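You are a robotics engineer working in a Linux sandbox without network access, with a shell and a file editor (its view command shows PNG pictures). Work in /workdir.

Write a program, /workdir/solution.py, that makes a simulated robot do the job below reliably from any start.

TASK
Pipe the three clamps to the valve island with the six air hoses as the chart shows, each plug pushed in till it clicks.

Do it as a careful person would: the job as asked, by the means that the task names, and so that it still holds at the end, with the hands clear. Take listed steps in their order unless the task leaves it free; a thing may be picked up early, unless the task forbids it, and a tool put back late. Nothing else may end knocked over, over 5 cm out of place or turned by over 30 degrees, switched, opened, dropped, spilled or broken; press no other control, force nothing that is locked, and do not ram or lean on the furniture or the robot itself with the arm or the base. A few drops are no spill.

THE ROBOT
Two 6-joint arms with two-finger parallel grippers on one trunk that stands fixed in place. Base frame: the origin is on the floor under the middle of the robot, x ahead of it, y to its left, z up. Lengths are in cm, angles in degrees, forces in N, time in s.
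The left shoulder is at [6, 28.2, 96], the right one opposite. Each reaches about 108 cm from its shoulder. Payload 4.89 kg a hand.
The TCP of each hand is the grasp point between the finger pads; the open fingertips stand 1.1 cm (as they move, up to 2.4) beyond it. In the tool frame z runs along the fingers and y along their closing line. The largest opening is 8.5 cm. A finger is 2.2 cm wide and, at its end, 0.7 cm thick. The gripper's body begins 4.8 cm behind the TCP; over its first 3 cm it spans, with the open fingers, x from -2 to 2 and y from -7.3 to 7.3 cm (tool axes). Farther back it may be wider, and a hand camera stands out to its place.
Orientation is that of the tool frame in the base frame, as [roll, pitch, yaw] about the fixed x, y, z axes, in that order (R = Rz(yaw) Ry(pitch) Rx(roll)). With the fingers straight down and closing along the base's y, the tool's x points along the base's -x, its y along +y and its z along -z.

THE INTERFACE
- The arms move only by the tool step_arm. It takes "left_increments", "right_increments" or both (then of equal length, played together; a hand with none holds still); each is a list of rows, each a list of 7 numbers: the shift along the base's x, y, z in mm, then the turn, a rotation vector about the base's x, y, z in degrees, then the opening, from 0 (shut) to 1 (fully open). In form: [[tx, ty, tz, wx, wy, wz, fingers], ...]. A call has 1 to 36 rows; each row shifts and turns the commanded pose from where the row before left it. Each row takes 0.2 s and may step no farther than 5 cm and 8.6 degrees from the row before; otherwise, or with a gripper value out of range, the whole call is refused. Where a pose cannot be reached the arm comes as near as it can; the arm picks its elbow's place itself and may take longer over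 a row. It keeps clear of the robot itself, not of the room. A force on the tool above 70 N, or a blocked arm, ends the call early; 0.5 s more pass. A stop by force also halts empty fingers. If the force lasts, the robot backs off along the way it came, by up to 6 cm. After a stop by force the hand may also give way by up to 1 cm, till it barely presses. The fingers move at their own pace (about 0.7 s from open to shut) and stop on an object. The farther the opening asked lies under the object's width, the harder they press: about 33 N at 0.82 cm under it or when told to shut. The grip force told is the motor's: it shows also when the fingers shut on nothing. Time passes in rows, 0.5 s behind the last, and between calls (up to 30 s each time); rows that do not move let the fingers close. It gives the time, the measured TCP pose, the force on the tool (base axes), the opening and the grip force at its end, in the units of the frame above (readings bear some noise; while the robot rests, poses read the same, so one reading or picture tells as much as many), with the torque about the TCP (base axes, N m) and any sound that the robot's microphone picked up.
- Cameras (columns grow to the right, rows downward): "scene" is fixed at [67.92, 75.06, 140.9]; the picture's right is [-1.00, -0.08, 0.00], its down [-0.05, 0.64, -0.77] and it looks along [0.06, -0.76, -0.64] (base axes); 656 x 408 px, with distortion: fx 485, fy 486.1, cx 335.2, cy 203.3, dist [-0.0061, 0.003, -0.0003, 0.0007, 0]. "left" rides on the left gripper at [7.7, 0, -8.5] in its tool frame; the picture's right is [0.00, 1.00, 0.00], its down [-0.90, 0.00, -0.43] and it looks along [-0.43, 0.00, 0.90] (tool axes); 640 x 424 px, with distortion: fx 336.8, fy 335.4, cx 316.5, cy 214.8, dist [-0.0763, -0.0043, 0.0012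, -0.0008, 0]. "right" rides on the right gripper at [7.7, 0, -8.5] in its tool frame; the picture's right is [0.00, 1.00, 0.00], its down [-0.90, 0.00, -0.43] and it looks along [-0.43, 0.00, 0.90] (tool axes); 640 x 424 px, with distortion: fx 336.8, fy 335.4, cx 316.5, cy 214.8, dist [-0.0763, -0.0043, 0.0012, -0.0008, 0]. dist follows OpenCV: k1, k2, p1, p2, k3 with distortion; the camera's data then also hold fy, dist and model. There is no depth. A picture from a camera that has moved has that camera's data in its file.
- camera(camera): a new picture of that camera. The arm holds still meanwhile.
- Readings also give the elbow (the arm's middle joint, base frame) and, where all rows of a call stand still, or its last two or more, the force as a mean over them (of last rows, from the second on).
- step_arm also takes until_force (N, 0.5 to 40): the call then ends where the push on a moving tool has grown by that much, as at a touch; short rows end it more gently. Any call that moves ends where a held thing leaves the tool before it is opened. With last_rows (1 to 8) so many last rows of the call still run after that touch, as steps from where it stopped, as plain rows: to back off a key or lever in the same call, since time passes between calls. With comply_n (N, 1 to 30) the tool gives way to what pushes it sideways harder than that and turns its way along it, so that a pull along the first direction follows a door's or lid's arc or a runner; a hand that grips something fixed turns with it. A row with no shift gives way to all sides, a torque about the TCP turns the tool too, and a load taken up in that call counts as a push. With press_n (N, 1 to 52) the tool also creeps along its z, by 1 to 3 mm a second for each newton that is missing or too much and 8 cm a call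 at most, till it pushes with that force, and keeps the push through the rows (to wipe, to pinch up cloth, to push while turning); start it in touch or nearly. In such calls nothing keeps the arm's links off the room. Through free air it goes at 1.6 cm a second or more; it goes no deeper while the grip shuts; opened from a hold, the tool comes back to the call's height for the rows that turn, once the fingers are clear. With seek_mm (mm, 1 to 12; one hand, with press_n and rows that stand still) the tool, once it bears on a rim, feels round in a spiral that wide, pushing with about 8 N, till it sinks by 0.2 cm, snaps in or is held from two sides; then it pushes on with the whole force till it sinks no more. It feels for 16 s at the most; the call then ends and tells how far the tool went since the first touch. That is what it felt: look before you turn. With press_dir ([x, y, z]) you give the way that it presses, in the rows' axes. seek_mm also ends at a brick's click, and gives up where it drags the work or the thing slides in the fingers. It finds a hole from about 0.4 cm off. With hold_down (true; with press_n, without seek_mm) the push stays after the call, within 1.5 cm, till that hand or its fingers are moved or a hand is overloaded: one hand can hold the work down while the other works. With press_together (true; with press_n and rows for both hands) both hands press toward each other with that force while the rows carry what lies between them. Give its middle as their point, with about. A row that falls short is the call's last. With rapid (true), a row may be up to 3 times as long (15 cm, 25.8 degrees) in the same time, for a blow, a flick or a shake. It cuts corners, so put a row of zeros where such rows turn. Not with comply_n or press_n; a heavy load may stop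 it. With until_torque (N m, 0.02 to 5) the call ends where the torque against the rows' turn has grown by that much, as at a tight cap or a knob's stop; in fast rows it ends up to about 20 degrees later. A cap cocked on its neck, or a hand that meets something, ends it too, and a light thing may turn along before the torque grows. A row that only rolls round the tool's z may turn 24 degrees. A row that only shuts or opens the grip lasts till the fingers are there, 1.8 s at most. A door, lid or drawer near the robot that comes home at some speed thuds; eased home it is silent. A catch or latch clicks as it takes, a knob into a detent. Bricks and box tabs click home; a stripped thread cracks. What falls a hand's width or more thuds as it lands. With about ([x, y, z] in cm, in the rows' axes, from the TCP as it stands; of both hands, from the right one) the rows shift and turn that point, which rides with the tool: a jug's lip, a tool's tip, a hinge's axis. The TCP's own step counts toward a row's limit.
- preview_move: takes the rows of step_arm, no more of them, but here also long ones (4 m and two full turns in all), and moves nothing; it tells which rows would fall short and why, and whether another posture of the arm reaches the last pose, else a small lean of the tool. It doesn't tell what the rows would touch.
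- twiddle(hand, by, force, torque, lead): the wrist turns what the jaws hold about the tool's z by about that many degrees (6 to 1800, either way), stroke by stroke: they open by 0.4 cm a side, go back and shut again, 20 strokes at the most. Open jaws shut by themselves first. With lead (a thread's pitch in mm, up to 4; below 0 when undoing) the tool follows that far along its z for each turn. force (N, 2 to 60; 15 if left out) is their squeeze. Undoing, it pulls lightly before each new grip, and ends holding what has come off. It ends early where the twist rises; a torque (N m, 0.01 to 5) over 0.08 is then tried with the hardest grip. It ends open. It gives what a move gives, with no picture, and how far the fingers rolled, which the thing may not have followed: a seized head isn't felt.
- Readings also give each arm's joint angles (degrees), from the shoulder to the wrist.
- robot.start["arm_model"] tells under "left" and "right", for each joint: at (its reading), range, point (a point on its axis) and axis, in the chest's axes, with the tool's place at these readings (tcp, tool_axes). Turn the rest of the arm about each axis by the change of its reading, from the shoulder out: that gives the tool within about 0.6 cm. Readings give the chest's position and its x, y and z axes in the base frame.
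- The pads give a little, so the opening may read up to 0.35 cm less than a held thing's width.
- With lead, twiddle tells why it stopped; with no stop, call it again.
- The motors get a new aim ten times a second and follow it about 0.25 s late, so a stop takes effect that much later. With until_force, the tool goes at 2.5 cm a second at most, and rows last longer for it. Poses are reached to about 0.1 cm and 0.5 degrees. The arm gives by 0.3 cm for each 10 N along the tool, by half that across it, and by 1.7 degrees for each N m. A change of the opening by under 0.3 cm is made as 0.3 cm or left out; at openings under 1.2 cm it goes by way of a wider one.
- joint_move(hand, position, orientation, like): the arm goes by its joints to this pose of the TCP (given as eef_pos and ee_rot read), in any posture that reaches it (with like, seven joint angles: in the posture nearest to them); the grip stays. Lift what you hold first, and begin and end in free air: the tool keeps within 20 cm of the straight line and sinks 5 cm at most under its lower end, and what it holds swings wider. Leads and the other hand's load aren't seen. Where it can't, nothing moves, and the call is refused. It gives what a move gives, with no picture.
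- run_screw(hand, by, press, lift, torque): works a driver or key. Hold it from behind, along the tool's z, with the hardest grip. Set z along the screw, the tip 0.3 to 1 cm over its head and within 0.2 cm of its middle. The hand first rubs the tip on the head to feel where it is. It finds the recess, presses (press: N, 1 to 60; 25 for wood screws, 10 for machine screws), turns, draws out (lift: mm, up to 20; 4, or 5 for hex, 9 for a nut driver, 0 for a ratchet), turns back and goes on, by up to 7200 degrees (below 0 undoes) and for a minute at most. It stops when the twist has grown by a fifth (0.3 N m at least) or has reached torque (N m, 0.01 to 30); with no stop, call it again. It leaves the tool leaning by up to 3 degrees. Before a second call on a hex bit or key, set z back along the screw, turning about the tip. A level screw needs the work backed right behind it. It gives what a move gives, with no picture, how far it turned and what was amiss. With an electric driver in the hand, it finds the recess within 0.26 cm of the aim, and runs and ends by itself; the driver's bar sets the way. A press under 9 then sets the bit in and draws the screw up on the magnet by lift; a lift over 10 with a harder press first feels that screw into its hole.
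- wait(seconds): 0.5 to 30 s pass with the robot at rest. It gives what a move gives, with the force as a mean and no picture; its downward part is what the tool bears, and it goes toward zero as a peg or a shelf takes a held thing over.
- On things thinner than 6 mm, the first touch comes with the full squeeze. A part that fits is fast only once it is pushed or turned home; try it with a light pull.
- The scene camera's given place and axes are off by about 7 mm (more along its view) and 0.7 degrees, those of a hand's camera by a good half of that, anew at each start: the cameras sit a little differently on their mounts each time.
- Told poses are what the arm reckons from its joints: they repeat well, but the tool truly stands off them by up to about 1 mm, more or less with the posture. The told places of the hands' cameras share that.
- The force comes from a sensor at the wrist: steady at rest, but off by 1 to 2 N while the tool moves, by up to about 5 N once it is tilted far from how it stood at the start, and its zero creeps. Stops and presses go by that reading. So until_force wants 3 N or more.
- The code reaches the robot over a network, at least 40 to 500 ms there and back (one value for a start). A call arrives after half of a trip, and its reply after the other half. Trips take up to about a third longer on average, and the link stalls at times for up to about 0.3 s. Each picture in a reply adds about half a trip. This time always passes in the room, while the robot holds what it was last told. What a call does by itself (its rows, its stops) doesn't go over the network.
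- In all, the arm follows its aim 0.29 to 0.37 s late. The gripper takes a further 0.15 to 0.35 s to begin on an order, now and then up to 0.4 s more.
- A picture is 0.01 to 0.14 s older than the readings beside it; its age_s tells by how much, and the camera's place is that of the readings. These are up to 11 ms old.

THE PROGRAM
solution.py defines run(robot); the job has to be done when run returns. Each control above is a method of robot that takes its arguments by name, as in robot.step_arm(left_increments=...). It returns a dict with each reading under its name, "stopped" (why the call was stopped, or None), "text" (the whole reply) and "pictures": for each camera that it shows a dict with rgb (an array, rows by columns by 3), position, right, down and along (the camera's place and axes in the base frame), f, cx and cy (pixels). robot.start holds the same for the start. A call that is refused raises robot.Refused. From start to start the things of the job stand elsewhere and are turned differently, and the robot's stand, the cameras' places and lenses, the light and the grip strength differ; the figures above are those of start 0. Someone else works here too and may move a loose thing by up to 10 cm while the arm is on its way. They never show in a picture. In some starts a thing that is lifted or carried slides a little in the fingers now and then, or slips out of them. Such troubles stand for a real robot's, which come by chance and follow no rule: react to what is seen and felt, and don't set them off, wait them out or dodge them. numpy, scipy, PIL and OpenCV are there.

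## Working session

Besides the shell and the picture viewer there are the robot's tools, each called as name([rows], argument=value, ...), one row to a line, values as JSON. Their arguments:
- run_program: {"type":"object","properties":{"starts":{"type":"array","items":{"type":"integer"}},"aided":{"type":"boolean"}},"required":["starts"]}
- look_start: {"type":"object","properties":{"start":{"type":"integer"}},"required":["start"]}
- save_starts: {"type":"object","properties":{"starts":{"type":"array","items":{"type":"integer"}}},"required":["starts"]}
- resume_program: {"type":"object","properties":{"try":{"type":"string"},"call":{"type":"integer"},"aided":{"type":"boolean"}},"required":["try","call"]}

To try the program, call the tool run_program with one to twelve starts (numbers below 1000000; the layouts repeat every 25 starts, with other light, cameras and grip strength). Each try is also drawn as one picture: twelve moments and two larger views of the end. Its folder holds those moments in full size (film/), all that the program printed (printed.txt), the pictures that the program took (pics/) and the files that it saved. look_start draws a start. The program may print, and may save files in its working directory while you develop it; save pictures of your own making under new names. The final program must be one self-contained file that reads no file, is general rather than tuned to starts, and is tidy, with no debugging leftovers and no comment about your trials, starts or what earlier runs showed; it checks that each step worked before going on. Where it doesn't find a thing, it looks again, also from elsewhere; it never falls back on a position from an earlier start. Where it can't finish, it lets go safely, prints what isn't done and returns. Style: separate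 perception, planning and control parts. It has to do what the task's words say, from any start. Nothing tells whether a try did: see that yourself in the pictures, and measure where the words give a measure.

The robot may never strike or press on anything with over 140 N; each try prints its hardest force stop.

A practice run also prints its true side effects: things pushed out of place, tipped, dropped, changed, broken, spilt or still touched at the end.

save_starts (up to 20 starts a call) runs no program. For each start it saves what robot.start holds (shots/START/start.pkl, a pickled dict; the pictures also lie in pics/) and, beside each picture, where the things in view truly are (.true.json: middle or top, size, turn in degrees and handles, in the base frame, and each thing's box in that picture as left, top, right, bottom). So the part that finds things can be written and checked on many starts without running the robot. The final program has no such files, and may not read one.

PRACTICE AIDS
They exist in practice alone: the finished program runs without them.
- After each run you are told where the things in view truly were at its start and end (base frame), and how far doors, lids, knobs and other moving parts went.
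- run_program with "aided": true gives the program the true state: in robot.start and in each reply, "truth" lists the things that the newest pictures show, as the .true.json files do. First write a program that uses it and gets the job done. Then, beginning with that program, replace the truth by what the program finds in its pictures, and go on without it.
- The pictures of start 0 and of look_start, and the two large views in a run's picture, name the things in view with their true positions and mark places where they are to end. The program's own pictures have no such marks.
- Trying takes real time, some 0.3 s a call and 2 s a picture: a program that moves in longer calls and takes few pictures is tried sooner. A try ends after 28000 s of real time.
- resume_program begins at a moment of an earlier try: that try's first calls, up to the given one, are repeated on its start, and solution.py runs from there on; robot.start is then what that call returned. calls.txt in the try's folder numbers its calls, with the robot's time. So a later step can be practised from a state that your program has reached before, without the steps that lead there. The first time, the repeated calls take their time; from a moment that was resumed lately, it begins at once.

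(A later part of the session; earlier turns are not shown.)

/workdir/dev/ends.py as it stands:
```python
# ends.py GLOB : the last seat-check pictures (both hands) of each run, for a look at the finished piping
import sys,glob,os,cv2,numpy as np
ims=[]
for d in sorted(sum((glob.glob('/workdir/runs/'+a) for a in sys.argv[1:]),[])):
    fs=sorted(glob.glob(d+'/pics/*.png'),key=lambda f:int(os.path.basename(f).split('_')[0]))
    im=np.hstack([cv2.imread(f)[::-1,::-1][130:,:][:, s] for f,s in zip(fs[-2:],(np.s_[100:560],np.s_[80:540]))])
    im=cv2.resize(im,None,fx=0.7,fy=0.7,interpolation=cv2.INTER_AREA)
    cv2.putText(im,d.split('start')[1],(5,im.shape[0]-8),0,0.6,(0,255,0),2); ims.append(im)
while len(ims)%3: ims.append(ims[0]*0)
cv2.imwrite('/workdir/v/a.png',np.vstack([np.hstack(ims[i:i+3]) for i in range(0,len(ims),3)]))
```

View /workdir/runs/043_start208/film.png

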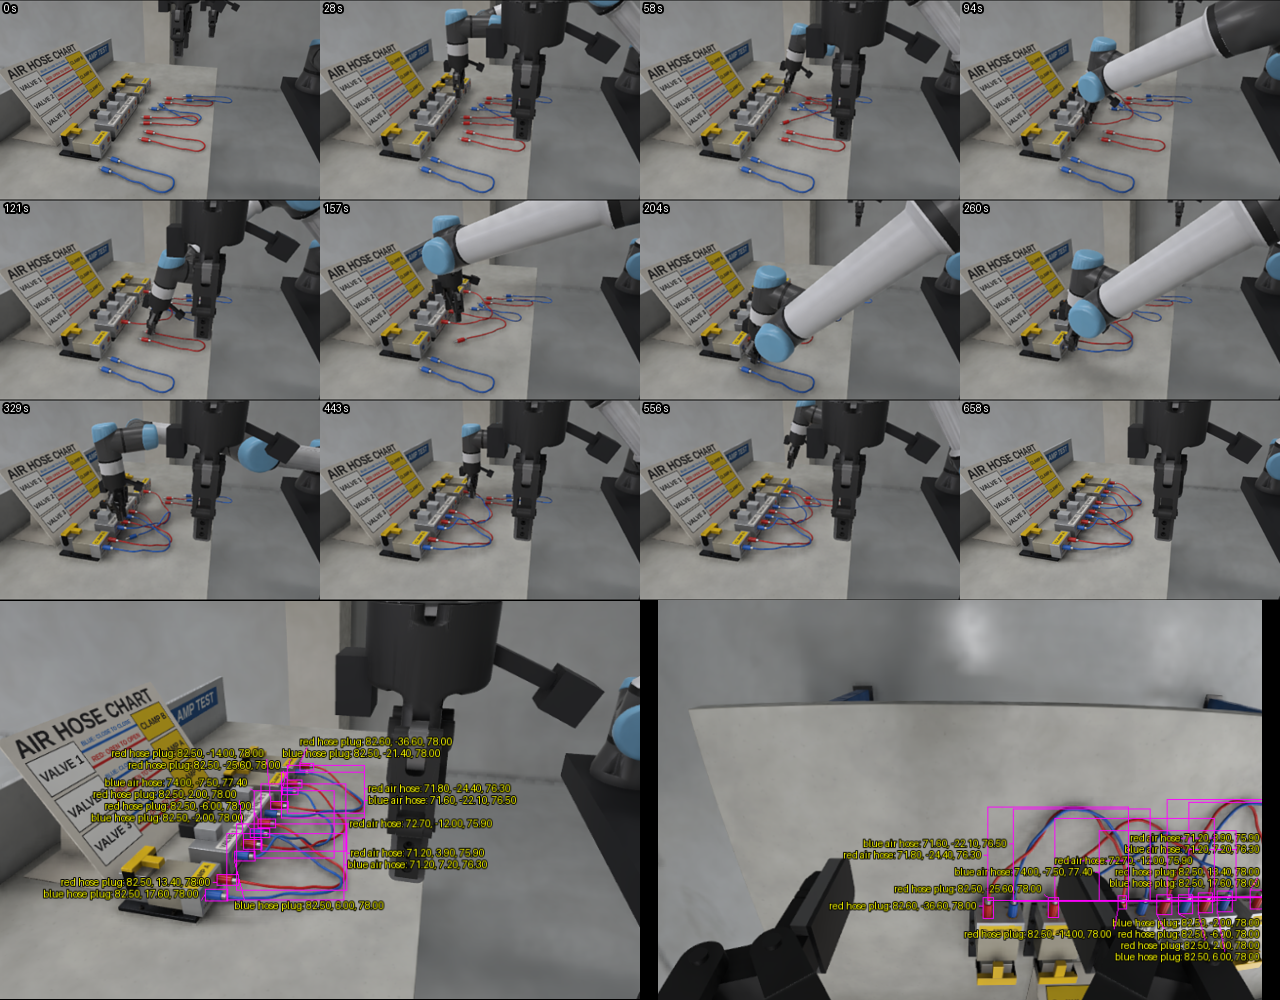

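View /workdir/v/a.png

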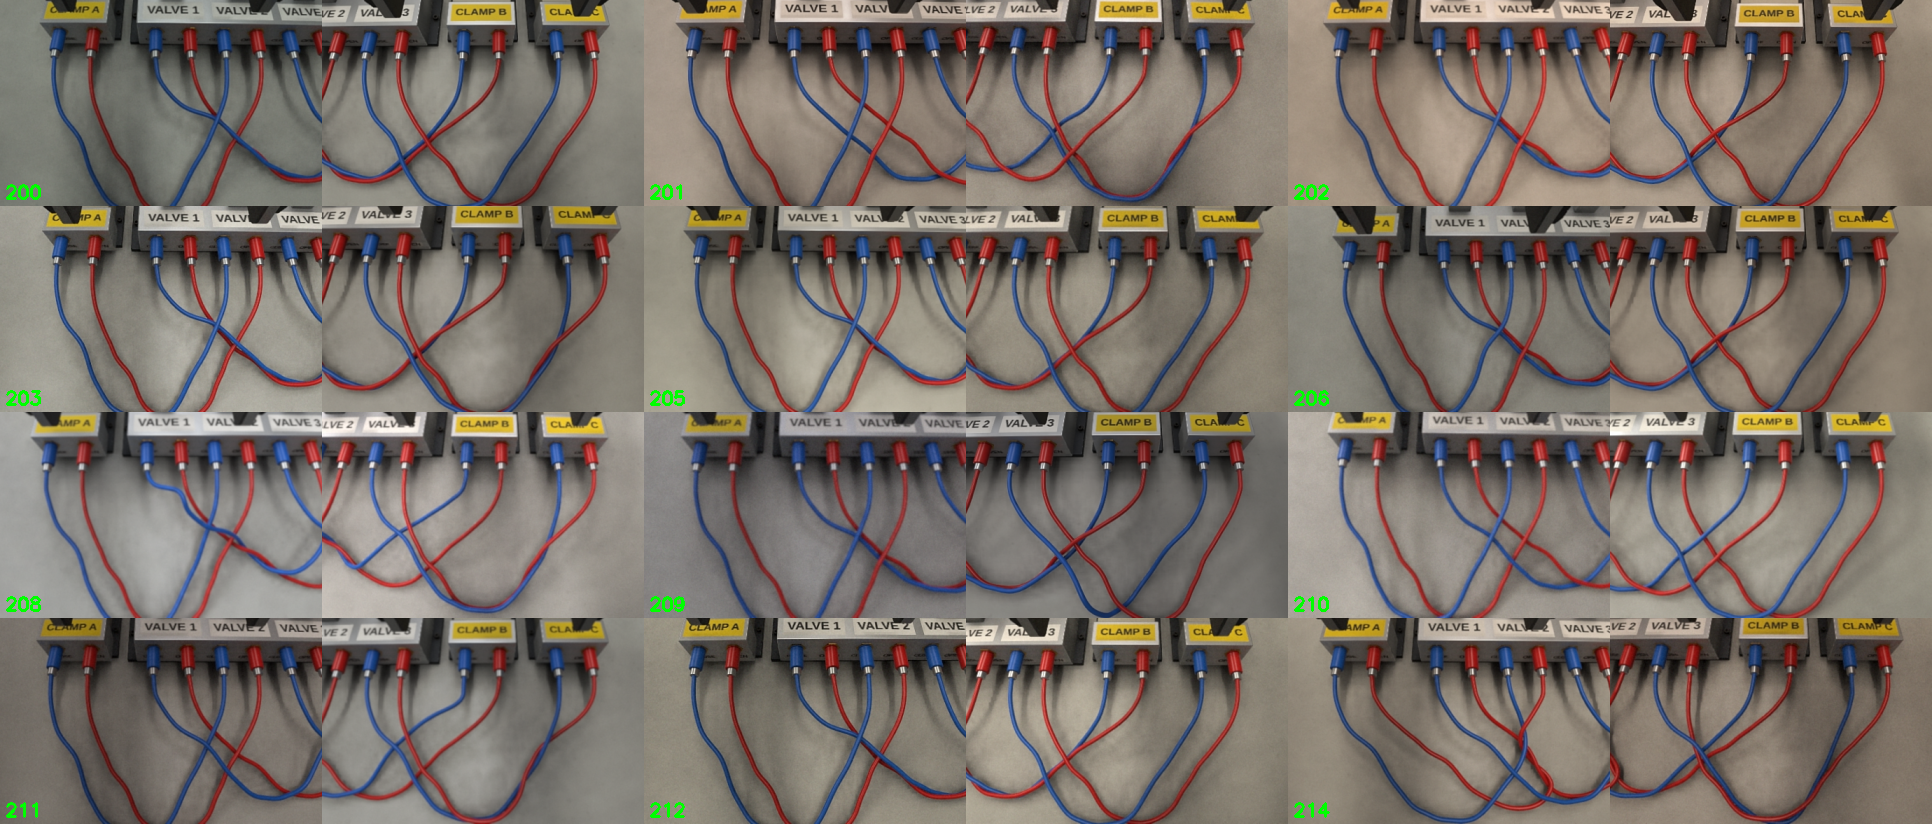

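run_program(starts=[215,216,217,218,219,220,221,222,223,224,229,232])

```text
start 215: the program ran to its end; ended at 647 s after 271 calls; force stops 0; side effects: none; picture: runs/044_start215/film.png
truly, at the start (base frame, cm): blue air hose middle [50.4, 10.5, 74.3]; blue hose plug middle [63.0, 11.5, 74.7], turned -96.0 degrees; blue hose plug middle [62.4, 6.8, 74.7], turned -96.0 degrees; red air hose middle [57.8, 8.3, 74.6]; red hose plug middle [69.5, 12.1, 74.7], turned -86.0 degrees; red hose plug middle [69.9, 7.3, 74.7], turned -86.0 degrees; red air hose middle [56.3, -1.7, 74.3]; red hose plug middle [68.7, 0.3, 74.7], turned -92.0 degrees; red hose plug middle [68.6, -4.5, 74.7], turned -92.0 degrees; blue air hose middle [62.7, -13.3, 74.3]; blue hose plug middle [74.7, -9.6, 74.7], turned -84.0 degrees; blue hose plug middle [75.2, -14.4, 74.7], turned -84.0 degrees; red air hose middle [58.1, -23.7, 74.5]; red hose plug middle [68.7, -16.7, 74.7], turned -66.0 degrees; red hose plug middle [70.6, -21.8, 74.8], turned -72.0 degrees; blue air hose middle [65.8, -29.6, 74.3]
truly, at the end (base frame, cm): blue air hose middle [66.2, 12.8, 76.1]; blue hose plug middle [77.6, 22.6, 78.0], turned -90.0 degrees; blue hose plug middle [77.6, 3.0, 78.0], turned -90.0 degrees; red air hose middle [66.4, 8.6, 76.1]; red hose plug middle [77.6, 18.4, 78.0], turned -90.0 degrees; red hose plug middle [77.5, -1.0, 78.0], turned -90.0 degrees; red air hose middle [67.8, -6.3, 76.2]; red hose plug middle [77.6, 7.0, 78.0], turned -90.0 degrees; red hose plug middle [77.5, -20.6, 78.0], turned -91.0 degrees; blue air hose middle [67.6, -3.6, 76.2]; blue hose plug middle [77.5, 11.0, 78.0], turned -89.0 degrees; blue hose plug middle [77.5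, -16.4, 78.0], turned -90.0 degrees; red air hose middle [66.7, -20.8, 76.1]; red hose plug middle [77.5, -9.0, 78.0], turned -90.0 degrees; red hose plug middle [77.5, -31.6, 78.0], turned -90.0 degrees; blue air hose middle [66.5, -16.1, 76.4]
Looking again: a red plug did not go in
All six hoses are fitted as the chart shows.

start 216: the program ran to its end; ended at 623 s after 257 calls; force stops 0; side effects: none; picture: runs/044_start216/film.png
truly, at the start (base frame, cm): blue air hose middle [62.8, 27.1, 74.3]; blue hose plug middle [75.0, 24.0, 74.7], turned -115.0 degrees; blue hose plug middle [73.0, 19.6, 74.7], turned -115.0 degrees; red air hose middle [71.7, 4.1, 74.3]; red hose plug middle [79.9, 13.2, 74.7], turned -58.0 degrees; red hose plug middle [83.4, 9.4, 74.7], turned -53.0 degrees; red air hose middle [71.0, -5.0, 74.7]; red hose plug middle [82.7, -1.0, 74.7], turned 113.0 degrees; red hose plug middle [82.5, -6.3, 74.8], turned 77.0 degrees; blue air hose middle [69.6, -10.3, 74.3]; blue hose plug middle [82.1, -8.5, 74.7], turned -93.0 degrees; blue hose plug middle [81.8, -13.3, 74.7], turned -93.0 degrees; red air hose middle [70.7, -30.8, 74.6]; red hose plug middle [77.8, -20.6, 74.8], turned -48.0 degrees; red hose plug middle [81.5, -24.0, 74.8], turned -49.0 degrees; blue air hose middle [73.9, -29.0, 74.3]
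truly, at the end (base frame, cm): blue air hose middle [76.2, 12.6, 76.3]; blue hose plug middle [87.6, 22.6, 78.0], turned -90.0 degrees; blue hose plug middle [87.5, 3.0, 78.0], turned -90.0 degrees; red air hose middle [76.2, 8.8, 75.9]; red hose plug middle [87.5, 18.4, 78.0], turned -90.0 degrees; red hose plug middle [87.5, -1.0, 78.0], turned -90.0 degrees; red air hose middle [77.7, -6.6, 76.1]; red hose plug middle [87.5, -20.6, 78.0], turned 89.0 degrees; red hose plug middle [87.5, 7.0, 78.0], turned 91.0 degrees; blue air hose middle [77.6, -3.3, 76.2]; blue hose plug middle [87.5, 11.0, 78.0], turned -90.0 degrees; blue hose plug middle [87.5, -16.4, 78.0], turned -90.0 degrees; red air hose middle [76.8, -19.6, 76.6]; red hose plug middle [87.5, -31.6, 78.0], turned 90.0 degrees; red hose plug middle [87.5, -9.0, 78.0], turned 90.0 degrees; blue air hose middle [76.5, -17.1, 76.4]
Looking again: something lies under the fingers
All six hoses are fitted as the chart shows.

start 217: the program ran to its end; ended at 593 s after 232 calls; force stops 0; side effects: none; picture: runs/044_start217/film.png
truly, at the start (base frame, cm): blue air hose middle [70.7, 29.2, 74.3]; blue hose plug middle [82.6, 33.2, 74.7], turned -82.0 degrees; blue hose plug middle [83.3, 28.4, 74.7], turned -81.0 degrees; red air hose middle [64.2, 19.5, 74.3]; red hose plug middle [76.3, 15.7, 74.7], turned -119.0 degrees; red hose plug middle [73.7, 11.7, 74.7], turned -119.0 degrees; red air hose middle [68.8, 8.7, 74.3]; red hose plug middle [81.5, 8.7, 74.7], turned -104.0 degrees; red hose plug middle [80.3, 4.1, 74.7], turned -104.0 degrees; blue air hose middle [70.9, -7.8, 74.3]; blue hose plug middle [83.2, -5.5, 74.7], turned -91.0 degrees; blue hose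 plug middle [83.2, -10.3, 74.7], turned -91.0 degrees; red air hose middle [64.2, -19.6, 74.5]; red hose plug middle [75.5, -13.7, 74.8], turned -72.0 degrees; red hose plug middle [76.6, -18.3, 74.9], turned -74.0 degrees; blue air hose middle [72.7, -18.6, 74.4]
truly, at the end (base frame, cm): blue air hose middle [76.2, 17.8, 76.1]; blue hose plug middle [87.5, 27.6, 78.0], turned -90.0 degrees; blue hose plug middle [87.5, 8.0, 78.0], turned -90.0 degrees; red air hose middle [76.2, 13.7, 76.0]; red hose plug middle [87.5, 23.4, 78.0], turned -90.0 degrees; red hose plug middle [87.6, 4.0, 78.0], turned -90.0 degrees; red air hose middle [77.7, -1.8, 75.9]; red hose plug middle [87.5, 12.0, 78.0], turned -89.0 degrees; red hose plug middle [87.5, -15.6, 78.0], turned -91.0 degrees; blue air hose middle [77.6, 2.2, 76.3]; blue hose plug middle [87.6, 16.0, 78.0], turned -90.0 degrees; blue hose plug middle [87.5, -11.4, 78.0], turned -90.0 degrees; red air hose middle [77.1, -13.9, 76.2]; red hose plug middle [87.5, -4.0, 78.0], turned -90.0 degrees; red hose plug middle [87.5, -26.6, 78.0], turned -91.0 degrees; blue air hose middle [76.9, -11.5, 76.3]
All six hoses are fitted as the chart shows.

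start 218: the program ran to its end; ended at 635 s after 248 calls; force stops 0; side effects: none; picture: runs/044_start218/film.png
truly, at the start (base frame, cm): blue air hose middle [64.4, 38.7, 74.3]; blue hose plug middle [76.0, 33.9, 74.7], turned -124.0 degrees; blue hose plug middle [73.4, 29.9, 74.7], turned -124.0 degrees; red air hose middle [67.2, 20.1, 74.3]; red hose plug middle [79.6, 21.6, 74.7], turned -94.0 degrees; red hose plug middle [79.3, 16.9, 74.7], turned -94.0 degrees; red air hose middle [60.0, 7.2, 74.5]; red hose plug middle [71.6, 11.6, 74.7], turned -78.0 degrees; red hose plug middle [72.0, 9.4, 74.7], turned -69.0 degrees; blue air hose middle [59.4, 0.2, 74.5]; blue hose plug middle [71.4, 1.9, 74.7], turned -94.0 degrees; blue hose plug middle [72.1, -2.3, 74.7], turned -93.0 degrees; red air hose middle [65.3, -15.5, 74.3]; red hose plug middle [77.2, -11.7, 74.7], turned -84.0 degrees; red hose plug middle [77.8, -16.5, 74.7], turned -84.0 degrees; blue air hose middle [70.8, -27.6, 74.3]
truly, at the end (base frame, cm): blue air hose middle [71.2, 22.6, 76.3]; blue hose plug middle [82.6, 32.6, 78.0], turned -90.0 degrees; blue hose plug middle [82.6, 13.0, 78.0], turned -90.0 degrees; red air hose middle [71.3, 18.7, 75.9]; red hose plug middle [82.6, 28.4, 78.0], turned -90.0 degrees; red hose plug middle [82.6, 9.0, 78.0], turned -90.0 degrees; red air hose middle [72.6, 3.1, 76.3]; red hose plug middle [82.6, 17.0, 78.0], turned -90.0 degrees; red hose plug middle [82.5, -10.6, 78.0], turned -91.0 degrees; blue air hose middle [72.5, 7.2, 76.2]; blue hose plug middle [82.5, 20.9, 78.0], turned -88.0 degrees; blue hose plug middle [82.5, -6.4, 78.0], turned -91.0 degrees; red air hose middle [71.9, -9.3, 76.3];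 red hose plug middle [82.5, 1.0, 78.0], turned -90.0 degrees; red hose plug middle [82.5, -21.6, 78.0], turned -90.0 degrees; blue air hose middle [71.6, -6.8, 76.1]
All six hoses are fitted as the chart shows.

start 219: the program ran to its end; ended at 744 s after 275 calls; force stops 0; side effects: none; picture: runs/044_start219/film.png
truly, at the start (base frame, cm): blue air hose middle [66.1, 22.4, 74.3]; blue hose plug middle [74.8, 31.5, 74.7], turned -55.0 degrees; blue hose plug middle [77.6, 27.6, 74.7], turned -55.0 degrees; red air hose middle [55.3, 11.0, 74.3]; red hose plug middle [67.6, 13.8, 74.7], turned -88.0 degrees; red hose plug middle [67.7, 9.0, 74.7], turned -88.0 degrees; red air hose middle [54.8, -4.0, 74.3]; red hose plug middle [66.2, 1.3, 74.7], turned -76.0 degrees; red hose plug middle [67.4, -3.3, 74.7], turned -76.0 degrees; blue air hose middle [52.7, -16.0, 74.5]; blue hose plug middle [64.3, -10.1, 74.7], turned -73.0 degrees; blue hose plug middle [64.6, -14.8, 74.8], turned -68.0 degrees; red air hose middle [62.7, -19.8, 74.3]; red hose plug middle [75.0, -17.5, 74.7], turned -90.0 degrees; red hose plug middle [75.0, -22.3, 74.7], turned -91.0 degrees; blue air hose middle [54.9, -28.5, 74.3]
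truly, at the end (base frame, cm): blue air hose middle [66.2, 12.7, 76.2]; blue hose plug middle [77.6, 22.6, 78.0], turned -90.0 degrees; blue hose plug middle [77.5, 3.0, 78.0], turned -90.0 degrees; red air hose middle [66.2, 8.7, 76.1]; red hose plug middle [77.5, 18.4, 78.0], turned -90.0 degrees; red hose plug middle [77.5, -1.0, 78.0], turned -90.0 degrees; red air hose middle [67.8, -6.3, 76.2]; red hose plug middle [77.5, 7.0, 78.0], turned -90.0 degrees; red hose plug middle [77.5, -20.6, 78.0], turned -91.0 degrees; blue air hose middle [67.6, -3.4, 76.2]; blue hose plug middle [77.5, 11.0, 78.0], turned -89.0 degrees; blue hose plug middle [77.5, -16.4, 78.0], turned -90.0 degrees; red air hose middle [66.8, -19.9, 76.2]; red hose plug middle [77.5, -9.0, 78.0], turned -90.0 degrees; red hose plug middle [77.5, -31.6, 78.0], turned -90.0 degrees; blue air hose middle [66.8, -17.5, 76.3]
All six hoses are fitted as the chart shows.

start 220: the program ran to its end; ended at 585 s after 220 calls; force stops 0; side effects: none; picture: runs/044_start220/film.png
truly, at the start (base frame, cm): blue air hose middle [61.8, 37.5, 74.3]; blue hose plug middle [74.3, 38.4, 74.7], turned -97.0 degrees; blue hose plug middle [73.7, 33.6, 74.7], turned -97.0 degrees; red air hose middle [63.6, 25.3, 74.3]; red hose plug middle [76.0, 23.4, 74.7], turned -110.0 degrees; red hose plug middle [74.4, 18.9, 74.7], turned -110.0 degrees; red air hose middle [60.1, 14.4, 74.3]; red hose plug middle [71.9, 10.2, 74.7], turned -121.0 degrees; red hose plug middle [69.5, 6.1, 74.7], turned -121.0 degrees; blue air hose middle [64.3, 3.1, 74.3]; blue hose plug middle [77.1, 3.7, 74.7], turned -106.0 degrees; blue hose plug middle [75.8, -1.0, 74.7], turned -106.0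 degrees; red air hose middle [65.9, -15.1, 74.3]; red hose plug middle [76.9, -9.2, 74.7], turned -72.0 degrees; red hose plug middle [78.5, -13.6, 74.7], turned -75.0 degrees; blue air hose middle [61.3, -24.1, 74.5]
truly, at the end (base frame, cm): blue air hose middle [71.2, 22.6, 76.3]; blue hose plug middle [82.6, 32.6, 78.0], turned -90.0 degrees; blue hose plug middle [82.6, 13.0, 78.0], turned -90.0 degrees; red air hose middle [71.2, 18.9, 75.9]; red hose plug middle [82.6, 28.4, 78.0], turned -90.0 degrees; red hose plug middle [82.5, 9.0, 78.0], turned -91.0 degrees; red air hose middle [72.6, 3.4, 76.4]; red hose plug middle [82.6, 17.0, 78.0], turned -90.0 degrees; red hose plug middle [82.5, -10.6, 78.0], turned -90.0 degrees; blue air hose middle [72.6, 6.8, 76.1]; blue hose plug middle [82.6, 21.0, 78.0], turned -90.0 degrees; blue hose plug middle [82.5, -6.4, 78.0], turned -90.0 degrees; red air hose middle [71.6, -10.1, 76.0]; red hose plug middle [82.5, 1.0, 78.0], turned -90.0 degrees; red hose plug middle [82.5, -21.6, 78.0], turned -90.0 degrees; blue air hose middle [75.6, -6.2, 77.8]
All six hoses are fitted as the chart shows.

start 221: the program ran to its end; ended at 666 s after 245 calls; force stops 0; side effects: none; picture: runs/044_start221/film.png
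truly, at the start (base frame, cm): blue air hose middle [71.3, 19.9, 74.3]; blue hose plug middle [82.2, 26.2, 74.7], turned -71.0 degrees; blue hose plug middle [83.7, 21.6, 74.7], turned -71.0 degrees; red air hose middle [65.5, -2.2, 74.6]; red hose plug middle [74.3, 7.0, 74.7], turned -54.0 degrees; red hose plug middle [76.8, 3.0, 74.7], turned -55.0 degrees; red air hose middle [72.6, 4.0, 74.9]; red hose plug middle [83.8, -0.9, 74.7], turned -121.0 degrees; red hose plug middle [81.3, -5.0, 74.7], turned -121.0 degrees; blue air hose middle [66.4, -5.2, 74.6]; blue hose plug middle [78.0, -10.7, 74.8], turned -126.0 degrees; blue hose plug middle [74.5, -14.5, 74.7], turned -128.0 degrees; red air hose middle [67.2, -28.8, 74.3]; red hose plug middle [79.0, -24.3, 74.7], turned -80.0 degrees; red hose plug middle [79.8, -29.1, 74.7], turned -80.0 degrees; blue air hose middle [60.1, -40.2, 74.3]
truly, at the end (base frame, cm): blue air hose middle [76.2, 7.6, 76.3]; blue hose plug middle [87.6, 17.6, 78.0], turned -90.0 degrees; blue hose plug middle [87.5, -2.0, 78.0], turned -90.0 degrees; red air hose middle [77.1, 5.5, 76.3]; red hose plug middle [87.6, 13.4, 78.0], turned -90.0 degrees; red hose plug middle [87.5, -6.0, 78.0], turned -91.0 degrees; red air hose middle [78.3, -9.5, 76.8]; red hose plug middle [87.5, 2.0, 78.0], turned -90.0 degrees; red hose plug middle [87.5, -25.6, 78.0], turned -91.0 degrees; blue air hose middle [77.6, -7.6, 76.5]; blue hose plug middle [87.5, 6.0, 78.0], turned -89.0 degrees; blue hose plug middle [87.5, -21.4, 78.0], turned -91.0 degrees; red air hose middle [76.7, -25.2, 76.0]; red hose plug middle [87.5, -14.0, 78.0], turned -90.0 degrees; red hose plug middle [87.5, -36.6, 78.0], turned -90.0 degrees; blue air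 hose middle [76.5, -21.1, 76.4]
All six hoses are fitted as the chart shows.

start 222: the program ran to its end; ended at 581 s after 234 calls; force stops 0; side effects: none; picture: runs/044_start222/film.png
truly, at the start (base frame, cm): blue air hose middle [66.4, 37.0, 74.3]; blue hose plug middle [78.6, 33.9, 74.7], turned -115.0 degrees; blue hose plug middle [76.5, 29.5, 74.7], turned -115.0 degrees; red air hose middle [66.1, 18.4, 74.3]; red hose plug middle [78.7, 17.5, 74.7], turned -105.0 degrees; red hose plug middle [77.4, 12.9, 74.7], turned -105.0 degrees; red air hose middle [65.4, -0.9, 74.9]; red hose plug middle [75.3, 6.7, 74.7], turned -63.0 degrees; red hose plug middle [77.4, 2.4, 74.7], turned -63.0 degrees; blue air hose middle [58.3, -0.2, 74.3]; blue hose plug middle [70.6, -2.6, 74.7], turned -112.0 degrees; blue hose plug middle [68.8, -7.1, 74.7], turned -112.0 degrees; red air hose middle [65.6, -14.8, 74.3]; red hose plug middle [78.2, -15.3, 74.7], turned -104.0 degrees; red hose plug middle [77.1, -20.0, 74.7], turned -104.0 degrees; blue air hose middle [54.9, -27.0, 74.3]
truly, at the end (base frame, cm): blue air hose middle [71.2, 17.8, 76.2]; blue hose plug middle [82.6, 27.6, 78.0], turned -90.0 degrees; blue hose plug middle [82.6, 8.0, 78.0], turned -90.0 degrees; red air hose middle [71.3, 14.5, 76.1]; red hose plug middle [82.6, 23.4, 78.0], turned -90.0 degrees; red hose plug middle [82.5, 4.0, 78.0], turned -90.0 degrees; red air hose middle [72.7, -0.9, 76.6]; red hose plug middle [82.5, 12.0, 78.0], turned -90.0 degrees; red hose plug middle [82.5, -15.6, 78.0], turned -91.0 degrees; blue air hose middle [72.7, 1.5, 76.4]; blue hose plug middle [82.5, 16.0, 78.0], turned -89.0 degrees; blue hose plug middle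 [82.5, -11.4, 78.0], turned -90.0 degrees; red air hose middle [71.6, -14.9, 76.1]; red hose plug middle [82.5, -4.0, 78.0], turned -90.0 degrees; red hose plug middle [82.5, -26.6, 78.0], turned -90.0 degrees; blue air hose middle [71.5, -10.9, 76.6]
All six hoses are fitted as the chart shows.

start 223: the program ran to its end; ended at 725 s after 271 calls; force stops 0; side effects: none; picture: runs/044_start223/film.png
truly, at the start (base frame, cm): blue air hose middle [65.0, 37.3, 74.3]; blue hose plug middle [77.2, 40.4, 74.7], turned -86.0 degrees; blue hose plug middle [77.5, 35.6, 74.7], turned -87.0 degrees; red air hose middle [63.6, 19.3, 74.3]; red hose plug middle [71.5, 27.9, 74.7], turned -57.0 degrees; red hose plug middle [73.7, 27.4, 74.7], turned -43.0 degrees; red air hose middle [66.0, 15.7, 74.6]; red hose plug middle [78.5, 14.5, 74.7], turned -101.0 degrees; red hose plug middle [77.8, 12.6, 74.7], turned -96.0 degrees; blue air hose middle [65.0, -2.0, 74.3]; blue hose plug middle [74.9, 5.7, 74.7], turned -63.0 degrees; blue hose plug middle [77.2, 1.5, 74.7], turned -64.0 degrees; red air hose middle [66.6, -15.3, 74.3]; red hose plug middle [74.7, -5.9, 74.7], turned -54.0 degrees; red hose plug middle [78.3, -10.2, 74.7], turned -59.0 degrees; blue air hose middle [60.3, -17.6, 74.7]
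truly, at the end (base frame, cm): blue air hose middle [71.4, 26.4, 76.5]; blue hose plug middle [82.6, 37.6, 78.0], turned -89.0 degrees; blue hose plug middle [82.5, 18.0, 78.0], turned -90.0 degrees; red air hose middle [71.2, 24.2, 76.2]; red hose plug middle [82.6, 33.4, 78.0], turned -90.0 degrees; red hose plug middle [82.5, 14.0, 78.0], turned -90.0 degrees; red air hose middle [72.7, 8.4, 76.3]; red hose plug middle [82.6, 22.0, 78.0], turned -90.0 degrees; red hose plug middle [82.5, -5.6, 78.0], turned -90.0 degrees; blue air hose middle [72.6, 12.1, 75.9]; blue hose plug middle [82.6, 26.0, 78.0], turned -89.0 degrees; blue hose plug middle [82.5, -1.4, 78.0], turned -90.0 degrees; red air hose middle [71.7, -5.3, 76.0]; red hose plug middle [82.6, 6.0, 78.0], turned -90.0 degrees; red hose plug middle [82.5, -16.6, 78.0], turned -90.0 degrees; blue air hose middle [75.6, -1.2, 77.8]
Looking again: a red plug has slipped out of the fingers
Looking again: a red plug did not go in
All six hoses are fitted as the chart shows.

start 224: the program ran to its end; ended at 738 s after 282 calls; force stops 0; side effects: none; picture: runs/044_start224/film.png
truly, at the start (base frame, cm): blue air hose middle [59.0, 30.3, 74.3]; blue hose plug middle [69.5, 37.3, 74.7], turned -70.0 degrees; blue hose plug middle [71.3, 32.8, 74.8], turned -67.0 degrees; red air hose middle [67.5, 28.8, 74.4]; red hose plug middle [79.6, 25.2, 74.7], turned -117.0 degrees; red hose plug middle [77.4, 21.2, 74.7], turned -118.0 degrees; red air hose middle [65.2, 15.7, 74.3]; red hose plug middle [77.8, 16.8, 74.7], turned -96.0 degrees; red hose plug middle [77.3, 12.0, 74.7], turned -96.0 degrees; blue air hose middle [59.9, -0.9, 74.4]; blue hose plug middle [72.4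, 0.1, 74.7], turned -95.0 degrees; blue hose plug middle [72.0, -3.8, 74.7], turned -95.0 degrees; red air hose middle [50.1, -3.6, 74.1]; red hose plug middle [62.5, -1.5, 74.7], turned -91.0 degrees; red hose plug middle [62.3, -6.3, 74.7], turned -92.0 degrees; blue air hose middle [65.2, -23.4, 74.3]
truly, at the end (base frame, cm): blue air hose middle [71.2, 22.8, 76.0]; blue hose plug middle [82.6, 32.6, 78.0], turned -90.0 degrees; blue hose plug middle [82.5, 13.0, 78.0], turned -90.0 degrees; red air hose middle [71.3, 19.5, 76.2]; red hose plug middle [82.5, 28.4, 78.0], turned -90.0 degrees; red hose plug middle [82.5, 9.0, 78.0], turned -90.0 degrees; red air hose middle [72.9, 4.3, 76.2]; red hose plug middle [82.5, 17.0, 78.0], turned -89.0 degrees; red hose plug middle [82.5, -10.6, 78.0], turned -91.0 degrees; blue air hose middle [72.8, 6.9, 76.3]; blue hose plug middle [82.5, 21.0, 78.0], turned -89.0 degrees; blue hose plug middle [82.5, -6.4, 78.0], turned -90.0 degrees; red air hose middle [71.6, -10.1, 76.2]; red hose plug middle [82.5, 1.0, 78.0], turned -90.0 degrees; red hose plug middle [82.5, -21.6, 78.0], turned -91.0 degrees; blue air hose middle [71.6, -6.1, 76.1]
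Looking again: the fingers missed a blue plug and closed to 0.56 cm
Looking again: the fingers missed a blue plug and closed to 0.56 cm
All six hoses are fitted as the chart shows.

start 229: the program ran to its end; ended at 663 s after 242 calls; force stops 0; side effects: none; picture: runs/044_start229/film.png
truly, at the start (base frame, cm): blue air hose middle [67.8, 35.2, 74.3]; blue hose plug middle [80.3, 36.7, 74.7], turned -94.0 degrees; blue hose plug middle [79.9, 31.9, 74.7], turned -94.0 degrees; red air hose middle [67.9, 20.8, 74.5]; red hose plug middle [80.1, 24.2, 74.7], turned -84.0 degrees; red hose plug middle [80.4, 19.0, 74.8], turned -90.0 degrees; red air hose middle [72.8, 18.1, 74.4]; red hose plug middle [84.3, 13.2, 74.7], turned -125.0 degrees; red hose plug middle [81.8, 9.1, 74.7], turned -122.0 degrees; blue air hose middle [62.4, -0.8, 74.5]; blue hose plug middle [73.3, 5.0, 74.7], turned -73.0 degrees; blue hose plug middle [74.9, 0.9, 74.8], turned -74.0 degrees; red air hose middle [65.9, -5.5, 74.4]; red hose plug middle [77.7, -10.7, 74.7], turned -121.0 degrees; red hose plug middle [74.0, -14.8, 74.8], turned -127.0 degrees; blue air hose middle [72.4, -13.7, 74.3]
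truly, at the end (base frame, cm): blue air hose middle [76.2, 21.8, 76.3]; blue hose plug middle [87.6, 32.6, 78.0], turned -90.0 degrees; blue hose plug middle [87.6, 13.0, 78.0], turned -90.0 degrees; red air hose middle [76.3, 19.6, 76.2]; red hose plug middle [87.6, 28.4, 78.0], turned -90.0 degrees; red hose plug middle [87.6, 9.0, 78.0], turned -90.0 degrees; red air hose middle [77.5, 3.4, 76.4]; red hose plug middle [87.5, 16.9, 78.0], turned -88.0 degrees; red hose plug middle [87.5, -10.6, 78.0], turned -91.0 degrees; blue air hose middle [79.9, 7.2, 77.7]; blue hose plug middle [87.6, 21.0, 78.0], turned 90.0 degrees; blue hose plug middle [87.5, -6.4, 78.0], turned 89.0 degrees; red air hose middle [76.7, -9.0, 76.3]; red hose plug middle [87.5, 1.0, 78.0], turned -90.0 degrees; red hose plug middle [87.5, -21.6, 78.0], turned -92.0 degrees; blue air hose middle [76.7, -6.8, 76.1]
All six hoses are fitted as the chart shows.

start 232: the program ran to its end; ended at 690 s after 242 calls; force stops 0; side effects: none; picture: runs/044_start232/film.png
truly, at the start (base frame, cm): blue air hose middle [64.3, 43.7, 74.3]; blue hose plug middle [76.7, 41.8, 74.7], turned -110.0 degrees; blue hose plug middle [75.1, 37.3, 74.7], turned -110.0 degrees; red air hose middle [62.1, 25.9, 74.3]; red hose plug middle [74.3, 29.1, 74.7], turned -87.0 degrees; red hose plug middle [74.6, 24.3, 74.7], turned -87.0 degrees; red air hose middle [58.6, 14.1, 74.3]; red hose plug middle [71.1, 15.6, 74.7], turned -94.0 degrees; red hose plug middle [70.8, 10.9, 74.7], turned -94.0 degrees; blue air hose middle [66.7, 4.0, 74.3]; blue hose plug middle [78.3, 8.8, 74.7], turned -79.0 degrees; blue hose plug middle [79.3, 4.0, 74.7], turned -79.0 degrees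; red air hose middle [61.7, -4.7, 74.3]; red hose plug middle [74.2, -3.5, 74.7], turned -96.0 degrees; red hose plug middle [73.7, -8.3, 74.7], turned -96.0 degrees; blue air hose middle [50.2, -15.2, 74.1]
truly, at the end (base frame, cm): blue air hose middle [71.2, 27.5, 76.4]; blue hose plug middle [82.6, 37.6, 78.0], turned -90.0 degrees; blue hose plug middle [82.6, 18.0, 78.0], turned -90.0 degrees; red air hose middle [71.2, 23.7, 75.9]; red hose plug middle [82.6, 33.4, 78.0], turned -90.0 degrees; red hose plug middle [82.6, 14.0, 78.0], turned -90.0 degrees; red air hose middle [72.6, 8.3, 76.2]; red hose plug middle [82.6, 22.0, 78.0], turned -90.0 degrees; red hose plug middle [82.5, -5.6, 78.0], turned -90.0 degrees; blue air hose middle [73.1, 10.4, 76.6]; blue hose plug middle [82.5, 25.9, 78.0], turned -89.0 degrees; blue hose plug middle [82.5, -1.4, 78.0], turned -90.0 degrees; red air hose middle [72.3, -6.5, 76.2]; red hose plug middle [82.5, 6.0, 78.0], turned -89.0 degrees; red hose plug middle [82.5, -16.6, 78.0], turned -90.0 degrees; blue air hose middle [71.5, -1.0, 76.6]
Looking again: the fingers missed a red plug and closed to 0.33 cm
All six hoses are fitted as the chart shows.
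```

```bash
cd /workdir && python3 dev/ends.py '044_*'; for d in runs/043_* runs/044_*; do cmp -s $d/solution.py solution.py || echo DIFF $d; done; cat runs/044_start220/calls.txt | head -30; grep -c -i -E "click|snap" runs/04[34]_*/calls.txt
```

```text
1 2.0 s step_arm
2 2.2 s camera
3 2.6 s camera
4 4.4 s step_arm
5 4.6 s camera
6 5.0 s camera
7 7.7 s step_arm
8 8.0 s camera
9 8.4 s camera
10 11.6 s step_arm
11 11.8 s camera
12 12.2 s camera
13 14.4 s step_arm
14 14.6 s camera
15 15.0 s camera
16 17.2 s step_arm
17 17.4 s camera
18 17.8 s camera
19 22.0 s step_arm
20 22.2 s camera
21 26.4 s step_arm
22 26.7 s camera
23 27.0 s camera
24 33.8 s step_arm
25 34.0 s camera
26 36.9 s step_arm
27 39.6 s step_arm
28 41.2 s step_arm
29 51.6 s step_arm
30 51.9 s camera
runs/043_start200/calls.txt:0
runs/043_start201/calls.txt:0
runs/043_start202/calls.txt:0
runs/043_start203/calls.txt:0
runs/043_start205/calls.txt:0
runs/043_start206/calls.txt:0
runs/043_start208/calls.txt:0
runs/043_start209/calls.txt:0
runs/043_start210/calls.txt:0
runs/043_start211/calls.txt:0
runs/043_start212/calls.txt:0
runs/043_start214/calls.txt:0
runs/044_start215/calls.txt:0
runs/044_start216/calls.txt:0
runs/044_start217/calls.txt:0
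runs/044_start218/calls.txt:0
runs/044_start219/calls.txt:0
runs/044_start220/calls.txt:0
runs/044_start221/calls.txt:0
runs/044_start222/calls.txt:0
runs/044_start223/calls.txt:0
runs/044_start224/calls.txt:0
runs/044_start229/calls.txt:0
runs/044_start232/calls.txt:0
```

View /workdir/v/a.png

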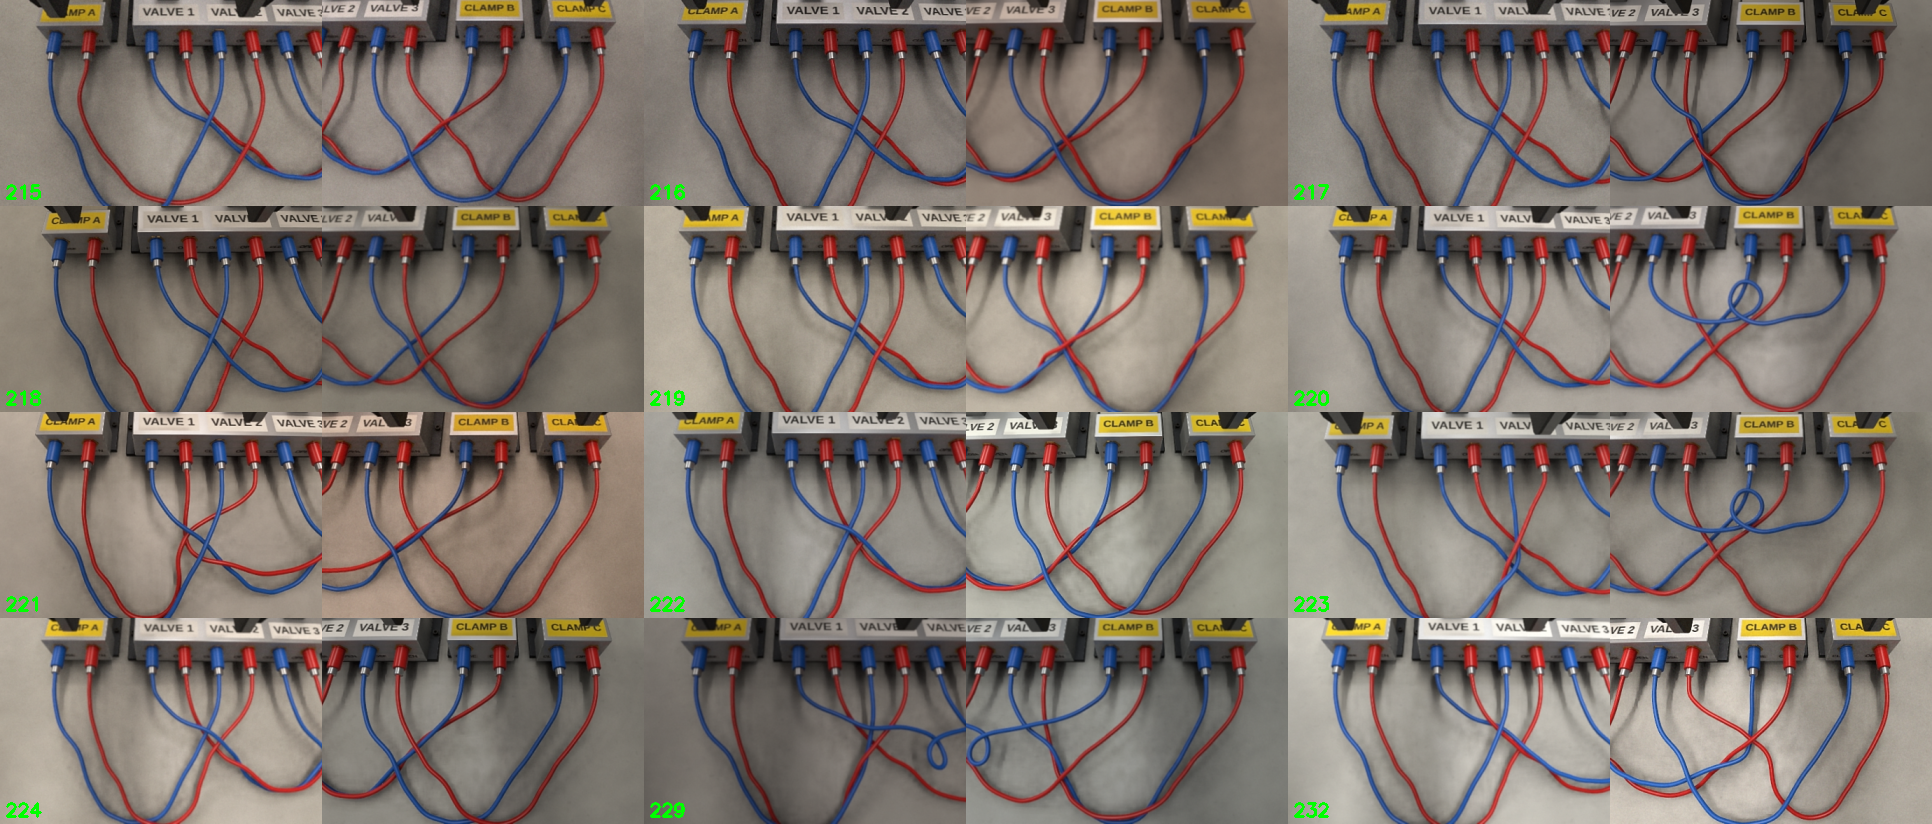

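run_program(starts=[238])

```text
start 238: the program ran to its end; ended at 621 s after 239 calls; force stops 0; side effects: none; picture: runs/045_start238/film.png
truly, at the start (base frame, cm): blue air hose middle [63.7, 15.7, 74.5]; blue hose plug middle [71.9, 25.8, 74.8], turned -50.0 degrees; blue hose plug middle [75.6, 20.1, 74.8], turned -59.0 degrees; red air hose middle [65.9, 13.1, 74.6]; red hose plug middle [78.8, 12.6, 74.7], turned -103.0 degrees; red hose plug middle [76.8, 7.1, 74.7], turned -107.0 degrees; red air hose middle [63.4, 3.1, 74.3]; red hose plug middle [75.8, 1.0, 74.7], turned -111.0 degrees; red hose plug middle [74.1, -3.5, 74.7], turned -111.0 degrees; blue air hose middle [61.0, -9.7, 75.5]; blue hose plug middle [72.8, -7.9, 74.8], turned -96.0 degrees; blue hose plug middle [72.3, -12.8, 74.7], turned -96.0 degrees; red air hose middle [50.2, -14.9, 74.1]; red hose plug middle [62.3, -11.2, 74.8], turned -84.0 degrees; red hose plug middle [62.6, -16.2, 74.7], turned -85.0 degrees; blue air hose middle [65.7, -25.8, 74.3]
truly, at the end (base frame, cm): blue air hose middle [71.2, 11.8, 76.3]; blue hose plug middle [82.6, 22.6, 78.0], turned -90.0 degrees; blue hose plug middle [82.5, 3.0, 78.0], turned -90.0 degrees; red air hose middle [71.3, 9.6, 76.2]; red hose plug middle [82.5, 18.4, 78.0], turned -90.0 degrees; red hose plug middle [82.5, -1.0, 78.0], turned -90.0 degrees; red air hose middle [72.7, -6.4, 76.9]; red hose plug middle [82.5, 7.0, 78.0], turned -90.0 degrees; red hose plug middle [82.5, -20.6, 78.0], turned -91.0 degrees; blue air hose middle [72.8, -3.4, 76.8]; blue hose plug middle [82.6, 11.0, 78.0], turned -90.0 degrees; blue hose plug middle [82.5, -16.4, 78.0], turned -90.0 degrees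; red air hose middle [71.9, -18.7, 76.8]; red hose plug middle [82.5, -9.0, 78.0], turned -90.0 degrees; red hose plug middle [82.5, -31.6, 78.0], turned -91.0 degrees; blue air hose middle [71.5, -16.8, 77.4]
All six hoses are fitted as the chart shows.
```

```bash
cd /workdir && grep -n "#" solution.py | cut -c1-170; grep -n "print(" solution.py; tail -130 solution.py
```

```text
25:# The parts. A plug is a steel nipple, a coloured body and a steel ferrule.
30:LATCH_TRAVEL = 0.6  # the last part of a plug's way into its port, which needs the firm push
33:PORT_HEIGHT, BENCH_DEPTH = 4.0, 33.5  # from the ports down to the bench top, and out to its front edge
34:LABEL_PLACE, LABEL_SIZE = (1.65, 2.0), (6.5, 1.7)  # behind and above a pair of ports; width and height
36:# The gripper, with the fingers nearly shut.
101:# ======================================================================================
102:# Perception
103:# ======================================================================================
242:# ---- ports ---------------------------------------------------------------------------
431:# ---- chart and labels ----------------------------------------------------------------
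520:# ---- plugs ---------------------------------------------------------------------------
736:# ---- hoses ---------------------------------------------------------------------------
739:WORST_TRACE = 14.0  # the cost above which a traced course is no hose
866:# ---- what is known of the bench ------------------------------------------------------
1140:# ======================================================================================
1141:# Planning
1142:# ======================================================================================
1190:# ---- which plug goes where -----------------------------------------------------------
1285:# ---- grasps --------------------------------------------------------------------------
1287:TILTS = {15.0: 0.0, 0.0: 0.1, 25.0: 0.2}  # with the cost of each
1289:CARRY_HEIGHT = 6.3  # of the tool above the ports
1290:SLIDING_GAP, DEEP_GAP, SHALLOW_GAP = 0.15, 0.2, 0.5  # under the fingertips
1291:BODY_WIDTHS, HOSE_WIDTHS = (1.17, 1.65), (0.15, 0.63)  # as the gripper reads them
1394:        back = 0.65 if station > 0 else 0.2  # the plug gives way a little to the sliding fingers
1507:# ---- carrying ------------------------------------------------------------------------
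1526:# ---- bringing a plug into the open ---------------------------------------------------
1602:        if mate.port:  # a hose that is drawn straight from its port swings its free end out towards the edge
1656:# ======================================================================================
1657:# Control
1658:# ======================================================================================
1672:    GIVE = 0.025  # cm for each newton
1825:    # ---- looking ---------------------------------------------------------------------
1909:    # ---- handling --------------------------------------------------------------------
2125:        plug.clicked = gap < 0  # a slight doubt is worth one attempt only
2144:    except Exception as reason:  # whatever the fault, the hands must still let go
1790:                print(f"Looking again: {setback}")
2143:        print("All six hoses are fitted as the chart shows.")
2145:        print(f"Not finished ({reason}): {fitter.report()}.")
        self.catch(grasp)
        self.arms.feel(grasp.hand, *path, force=self.DRAG_FORCE, step=1.0)
        self.recover()

    def pick_up(self, plug, grasp):
        """Grips a plug and draws it out from under other hoses. Gives its pose in the tool's frame."""
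        arms, hand = self.arms, grasp.hand
        if self.take(grasp) and grasp.slide:
            plug = self.correct_grip(plug, grasp)
        held = as_gripped(plug, arms.pose(hand))
        if grasp.shift is not None:
            self.drag(hand, grasp.shift)
        if not BODY_WIDTHS[0] < arms.opening(hand) < BODY_WIDTHS[1]:
            raise Setback(f"the fingers missed a {plug.colour} plug and closed to {arms.opening(hand):.2f} cm")
        return held

    def correct_grip(self, plug, grasp):
        """Looks whether a plug gave way to the sliding fingers, and follows it. Gives the plug as it lies now."""
        arms, hand = self.arms, grasp.hand
        tool = arms.pose(hand)
        seen = find_held_plug(arms.look(hand), in_base(as_gripped(plug, tool), tool), tool)
        better = seen and plan_regrip(self.scene, tool, seen, grasp.opening)
        if not better:
            return plug
        arms.grip(hand, grasp.opening)
        arms.feel(hand, better, force=self.DRAG_FORCE, step=0.3)
        arms.grip(hand, 0.0)
        return replace(plug, centre=seen.centre)

    def carry(self, hand, plug, goal):
        """Carries a held plug over the other hoses. If one holds it back, it is brought back to where it was."""
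        arms = self.arms

        def stopped_on(path):
            stopped = arms.feel(hand, *path, force=self.DRAG_FORCE, step=2.5)
            if arms.opening(hand) < BODY_RADIUS:
                raise Setback(f"a {plug.colour} plug has slipped out of the fingers")
            return stopped

        path = plan_carry(self.scene, arms.pose(hand), goal)
        if stopped_on(path) and any(map(stopped_on, plan_unhooking(self.scene, arms.pose(hand), path))):
            stopped_on(path[:1])
            self.hooked.add(plug)
            raise Setback(f"a hose holds a {plug.colour} plug back")
        arms.check_arrival(hand, goal)

    def connect(self, job, grasp, held):
        """Carries a held plug to its port and pushes it in, or else lays it down to be taken afresh."""
        self.carry(grasp.hand, job.plug, placing_pose(held, seated_plug(job.port, self.STANDOFF)))
        if not self.push_in(grasp.hand, held, job.plug, job.port):
            self.put_down(job, grasp, held, self.scene.row.heading)
            raise Setback(f"a {job.plug.colour} plug did not go in")
        self.let_go()

    def push_in(self, hand, held, plug, port):
        """Lines a held plug up by sight and pushes it in. Tells whether it stays in the port.

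        If the fingers are in the way of the last push, the plug is left unlatched, to be gripped afresh.
        """
        arms = self.arms
        for _ in range(2):
            view, tool = arms.look(hand), arms.pose(hand)
            seen = find_held_plug(view, in_base(held, tool), tool)
            if seen is None:
                return False
            held = in_tool(seen, tool)
            home = plan_seating(arms.kinematics[hand], held, Port(port.colour, sight_port(view, port), port.axis))
            if home is None:
                return False
            arms.reach(hand, home.moved(-(NIPPLE_LENGTH + 0.5) * port.axis), step=0.6)
            self.scene.seat(plug, port)
            if arms.feel(hand, home.moved(-LATCH_TRAVEL * port.axis), force=self.RIM_FORCE, step=0.08):
                arms.seek(hand, port.axis, self.RIM_FORCE)
            if (arms.pose(hand).position - home.position) @ port.axis > 0.45 - NIPPLE_LENGTH:
                plug.clicked = nose_room(held) > 0.17 and self.click_in(hand, home, port)
                return True
            self.scene.unseat(plug)
            arms.reach(hand, home.moved(-self.STANDOFF * port.axis), step=0.6)
        return False

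    def click_in(self, hand, home, port):
        """Pushes a plug that has entered its port straight on, and eases off again. Tells whether it clicked."""
        arms = self.arms
        for overshoot in (0.6, 1.1):
            pose = arms.pose(hand)
            stroke = (home.position - pose.position) @ port.axis + overshoot
            arms.feel(hand, pose.moved(stroke * port.axis), force=self.PUSH, step=0.08)
            arms.ease_off(hand, port.axis)
            if arms.heard("snap"):
                return True
        return False

    def put_down(self, job, grasp, held, heading):
        """Lays a held plug on an open part of the bench."""
        pose = plan_put_down(self.scene, self.arms.kinematics, grasp, held, job.port, heading)
        self.carry(grasp.hand, job.plug, pose.moved(1.5 * UP))
        self.arms.feel(grasp.hand, pose, force=4, step=0.3)
        job.plug.centre = in_base(held, pose).centre
        self.let_go()

    def press_home(self, plug):
        """Takes a plug that stands out of its port, and pushes it the rest of the way."""
        scene, port = self.scene, plug.port
        hand, tilts = choose_hand(scene, self.arms.kinematics, plug, port)
        tilt = tilts[0] if tilts else max(TILTS)
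        pose = plug_pose(scene, plug, tilt)
        gap = (seated_plug(port).centre - plug.centre) @ port.axis
        plug.clicked = gap < 0  # a slight doubt is worth one attempt only
        self.approach(hand, pose)
        if not self.take(Grasp(hand, pose, 2.6, BODY_WIDTHS)):
            raise Setback(f"the fingers missed a {plug.colour} plug in its port")
        plug.clicked = self.click_in(hand, pose.moved(gap * port.axis), port) or gap < LATCH_TRAVEL / 2
        self.let_go()

    def withdraw(self):
        """Lets go, and takes both hands away from the work."""
        if self.scene is not None:
            self.recover()
            self.arms.travel({hand: [parked_pose(self.scene, hand)] for hand in HANDS})


def run(robot):
    fitter = Fitter(robot)
    try:
        fitter.work()
        print("All six hoses are fitted as the chart shows.")
    except Exception as reason:  # whatever the fault, the hands must still let go
        print(f"Not finished ({reason}): {fitter.report()}.")
    with contextlib.suppress(GiveUp, Setback, robot.Refused):
        fitter.withdraw()
```

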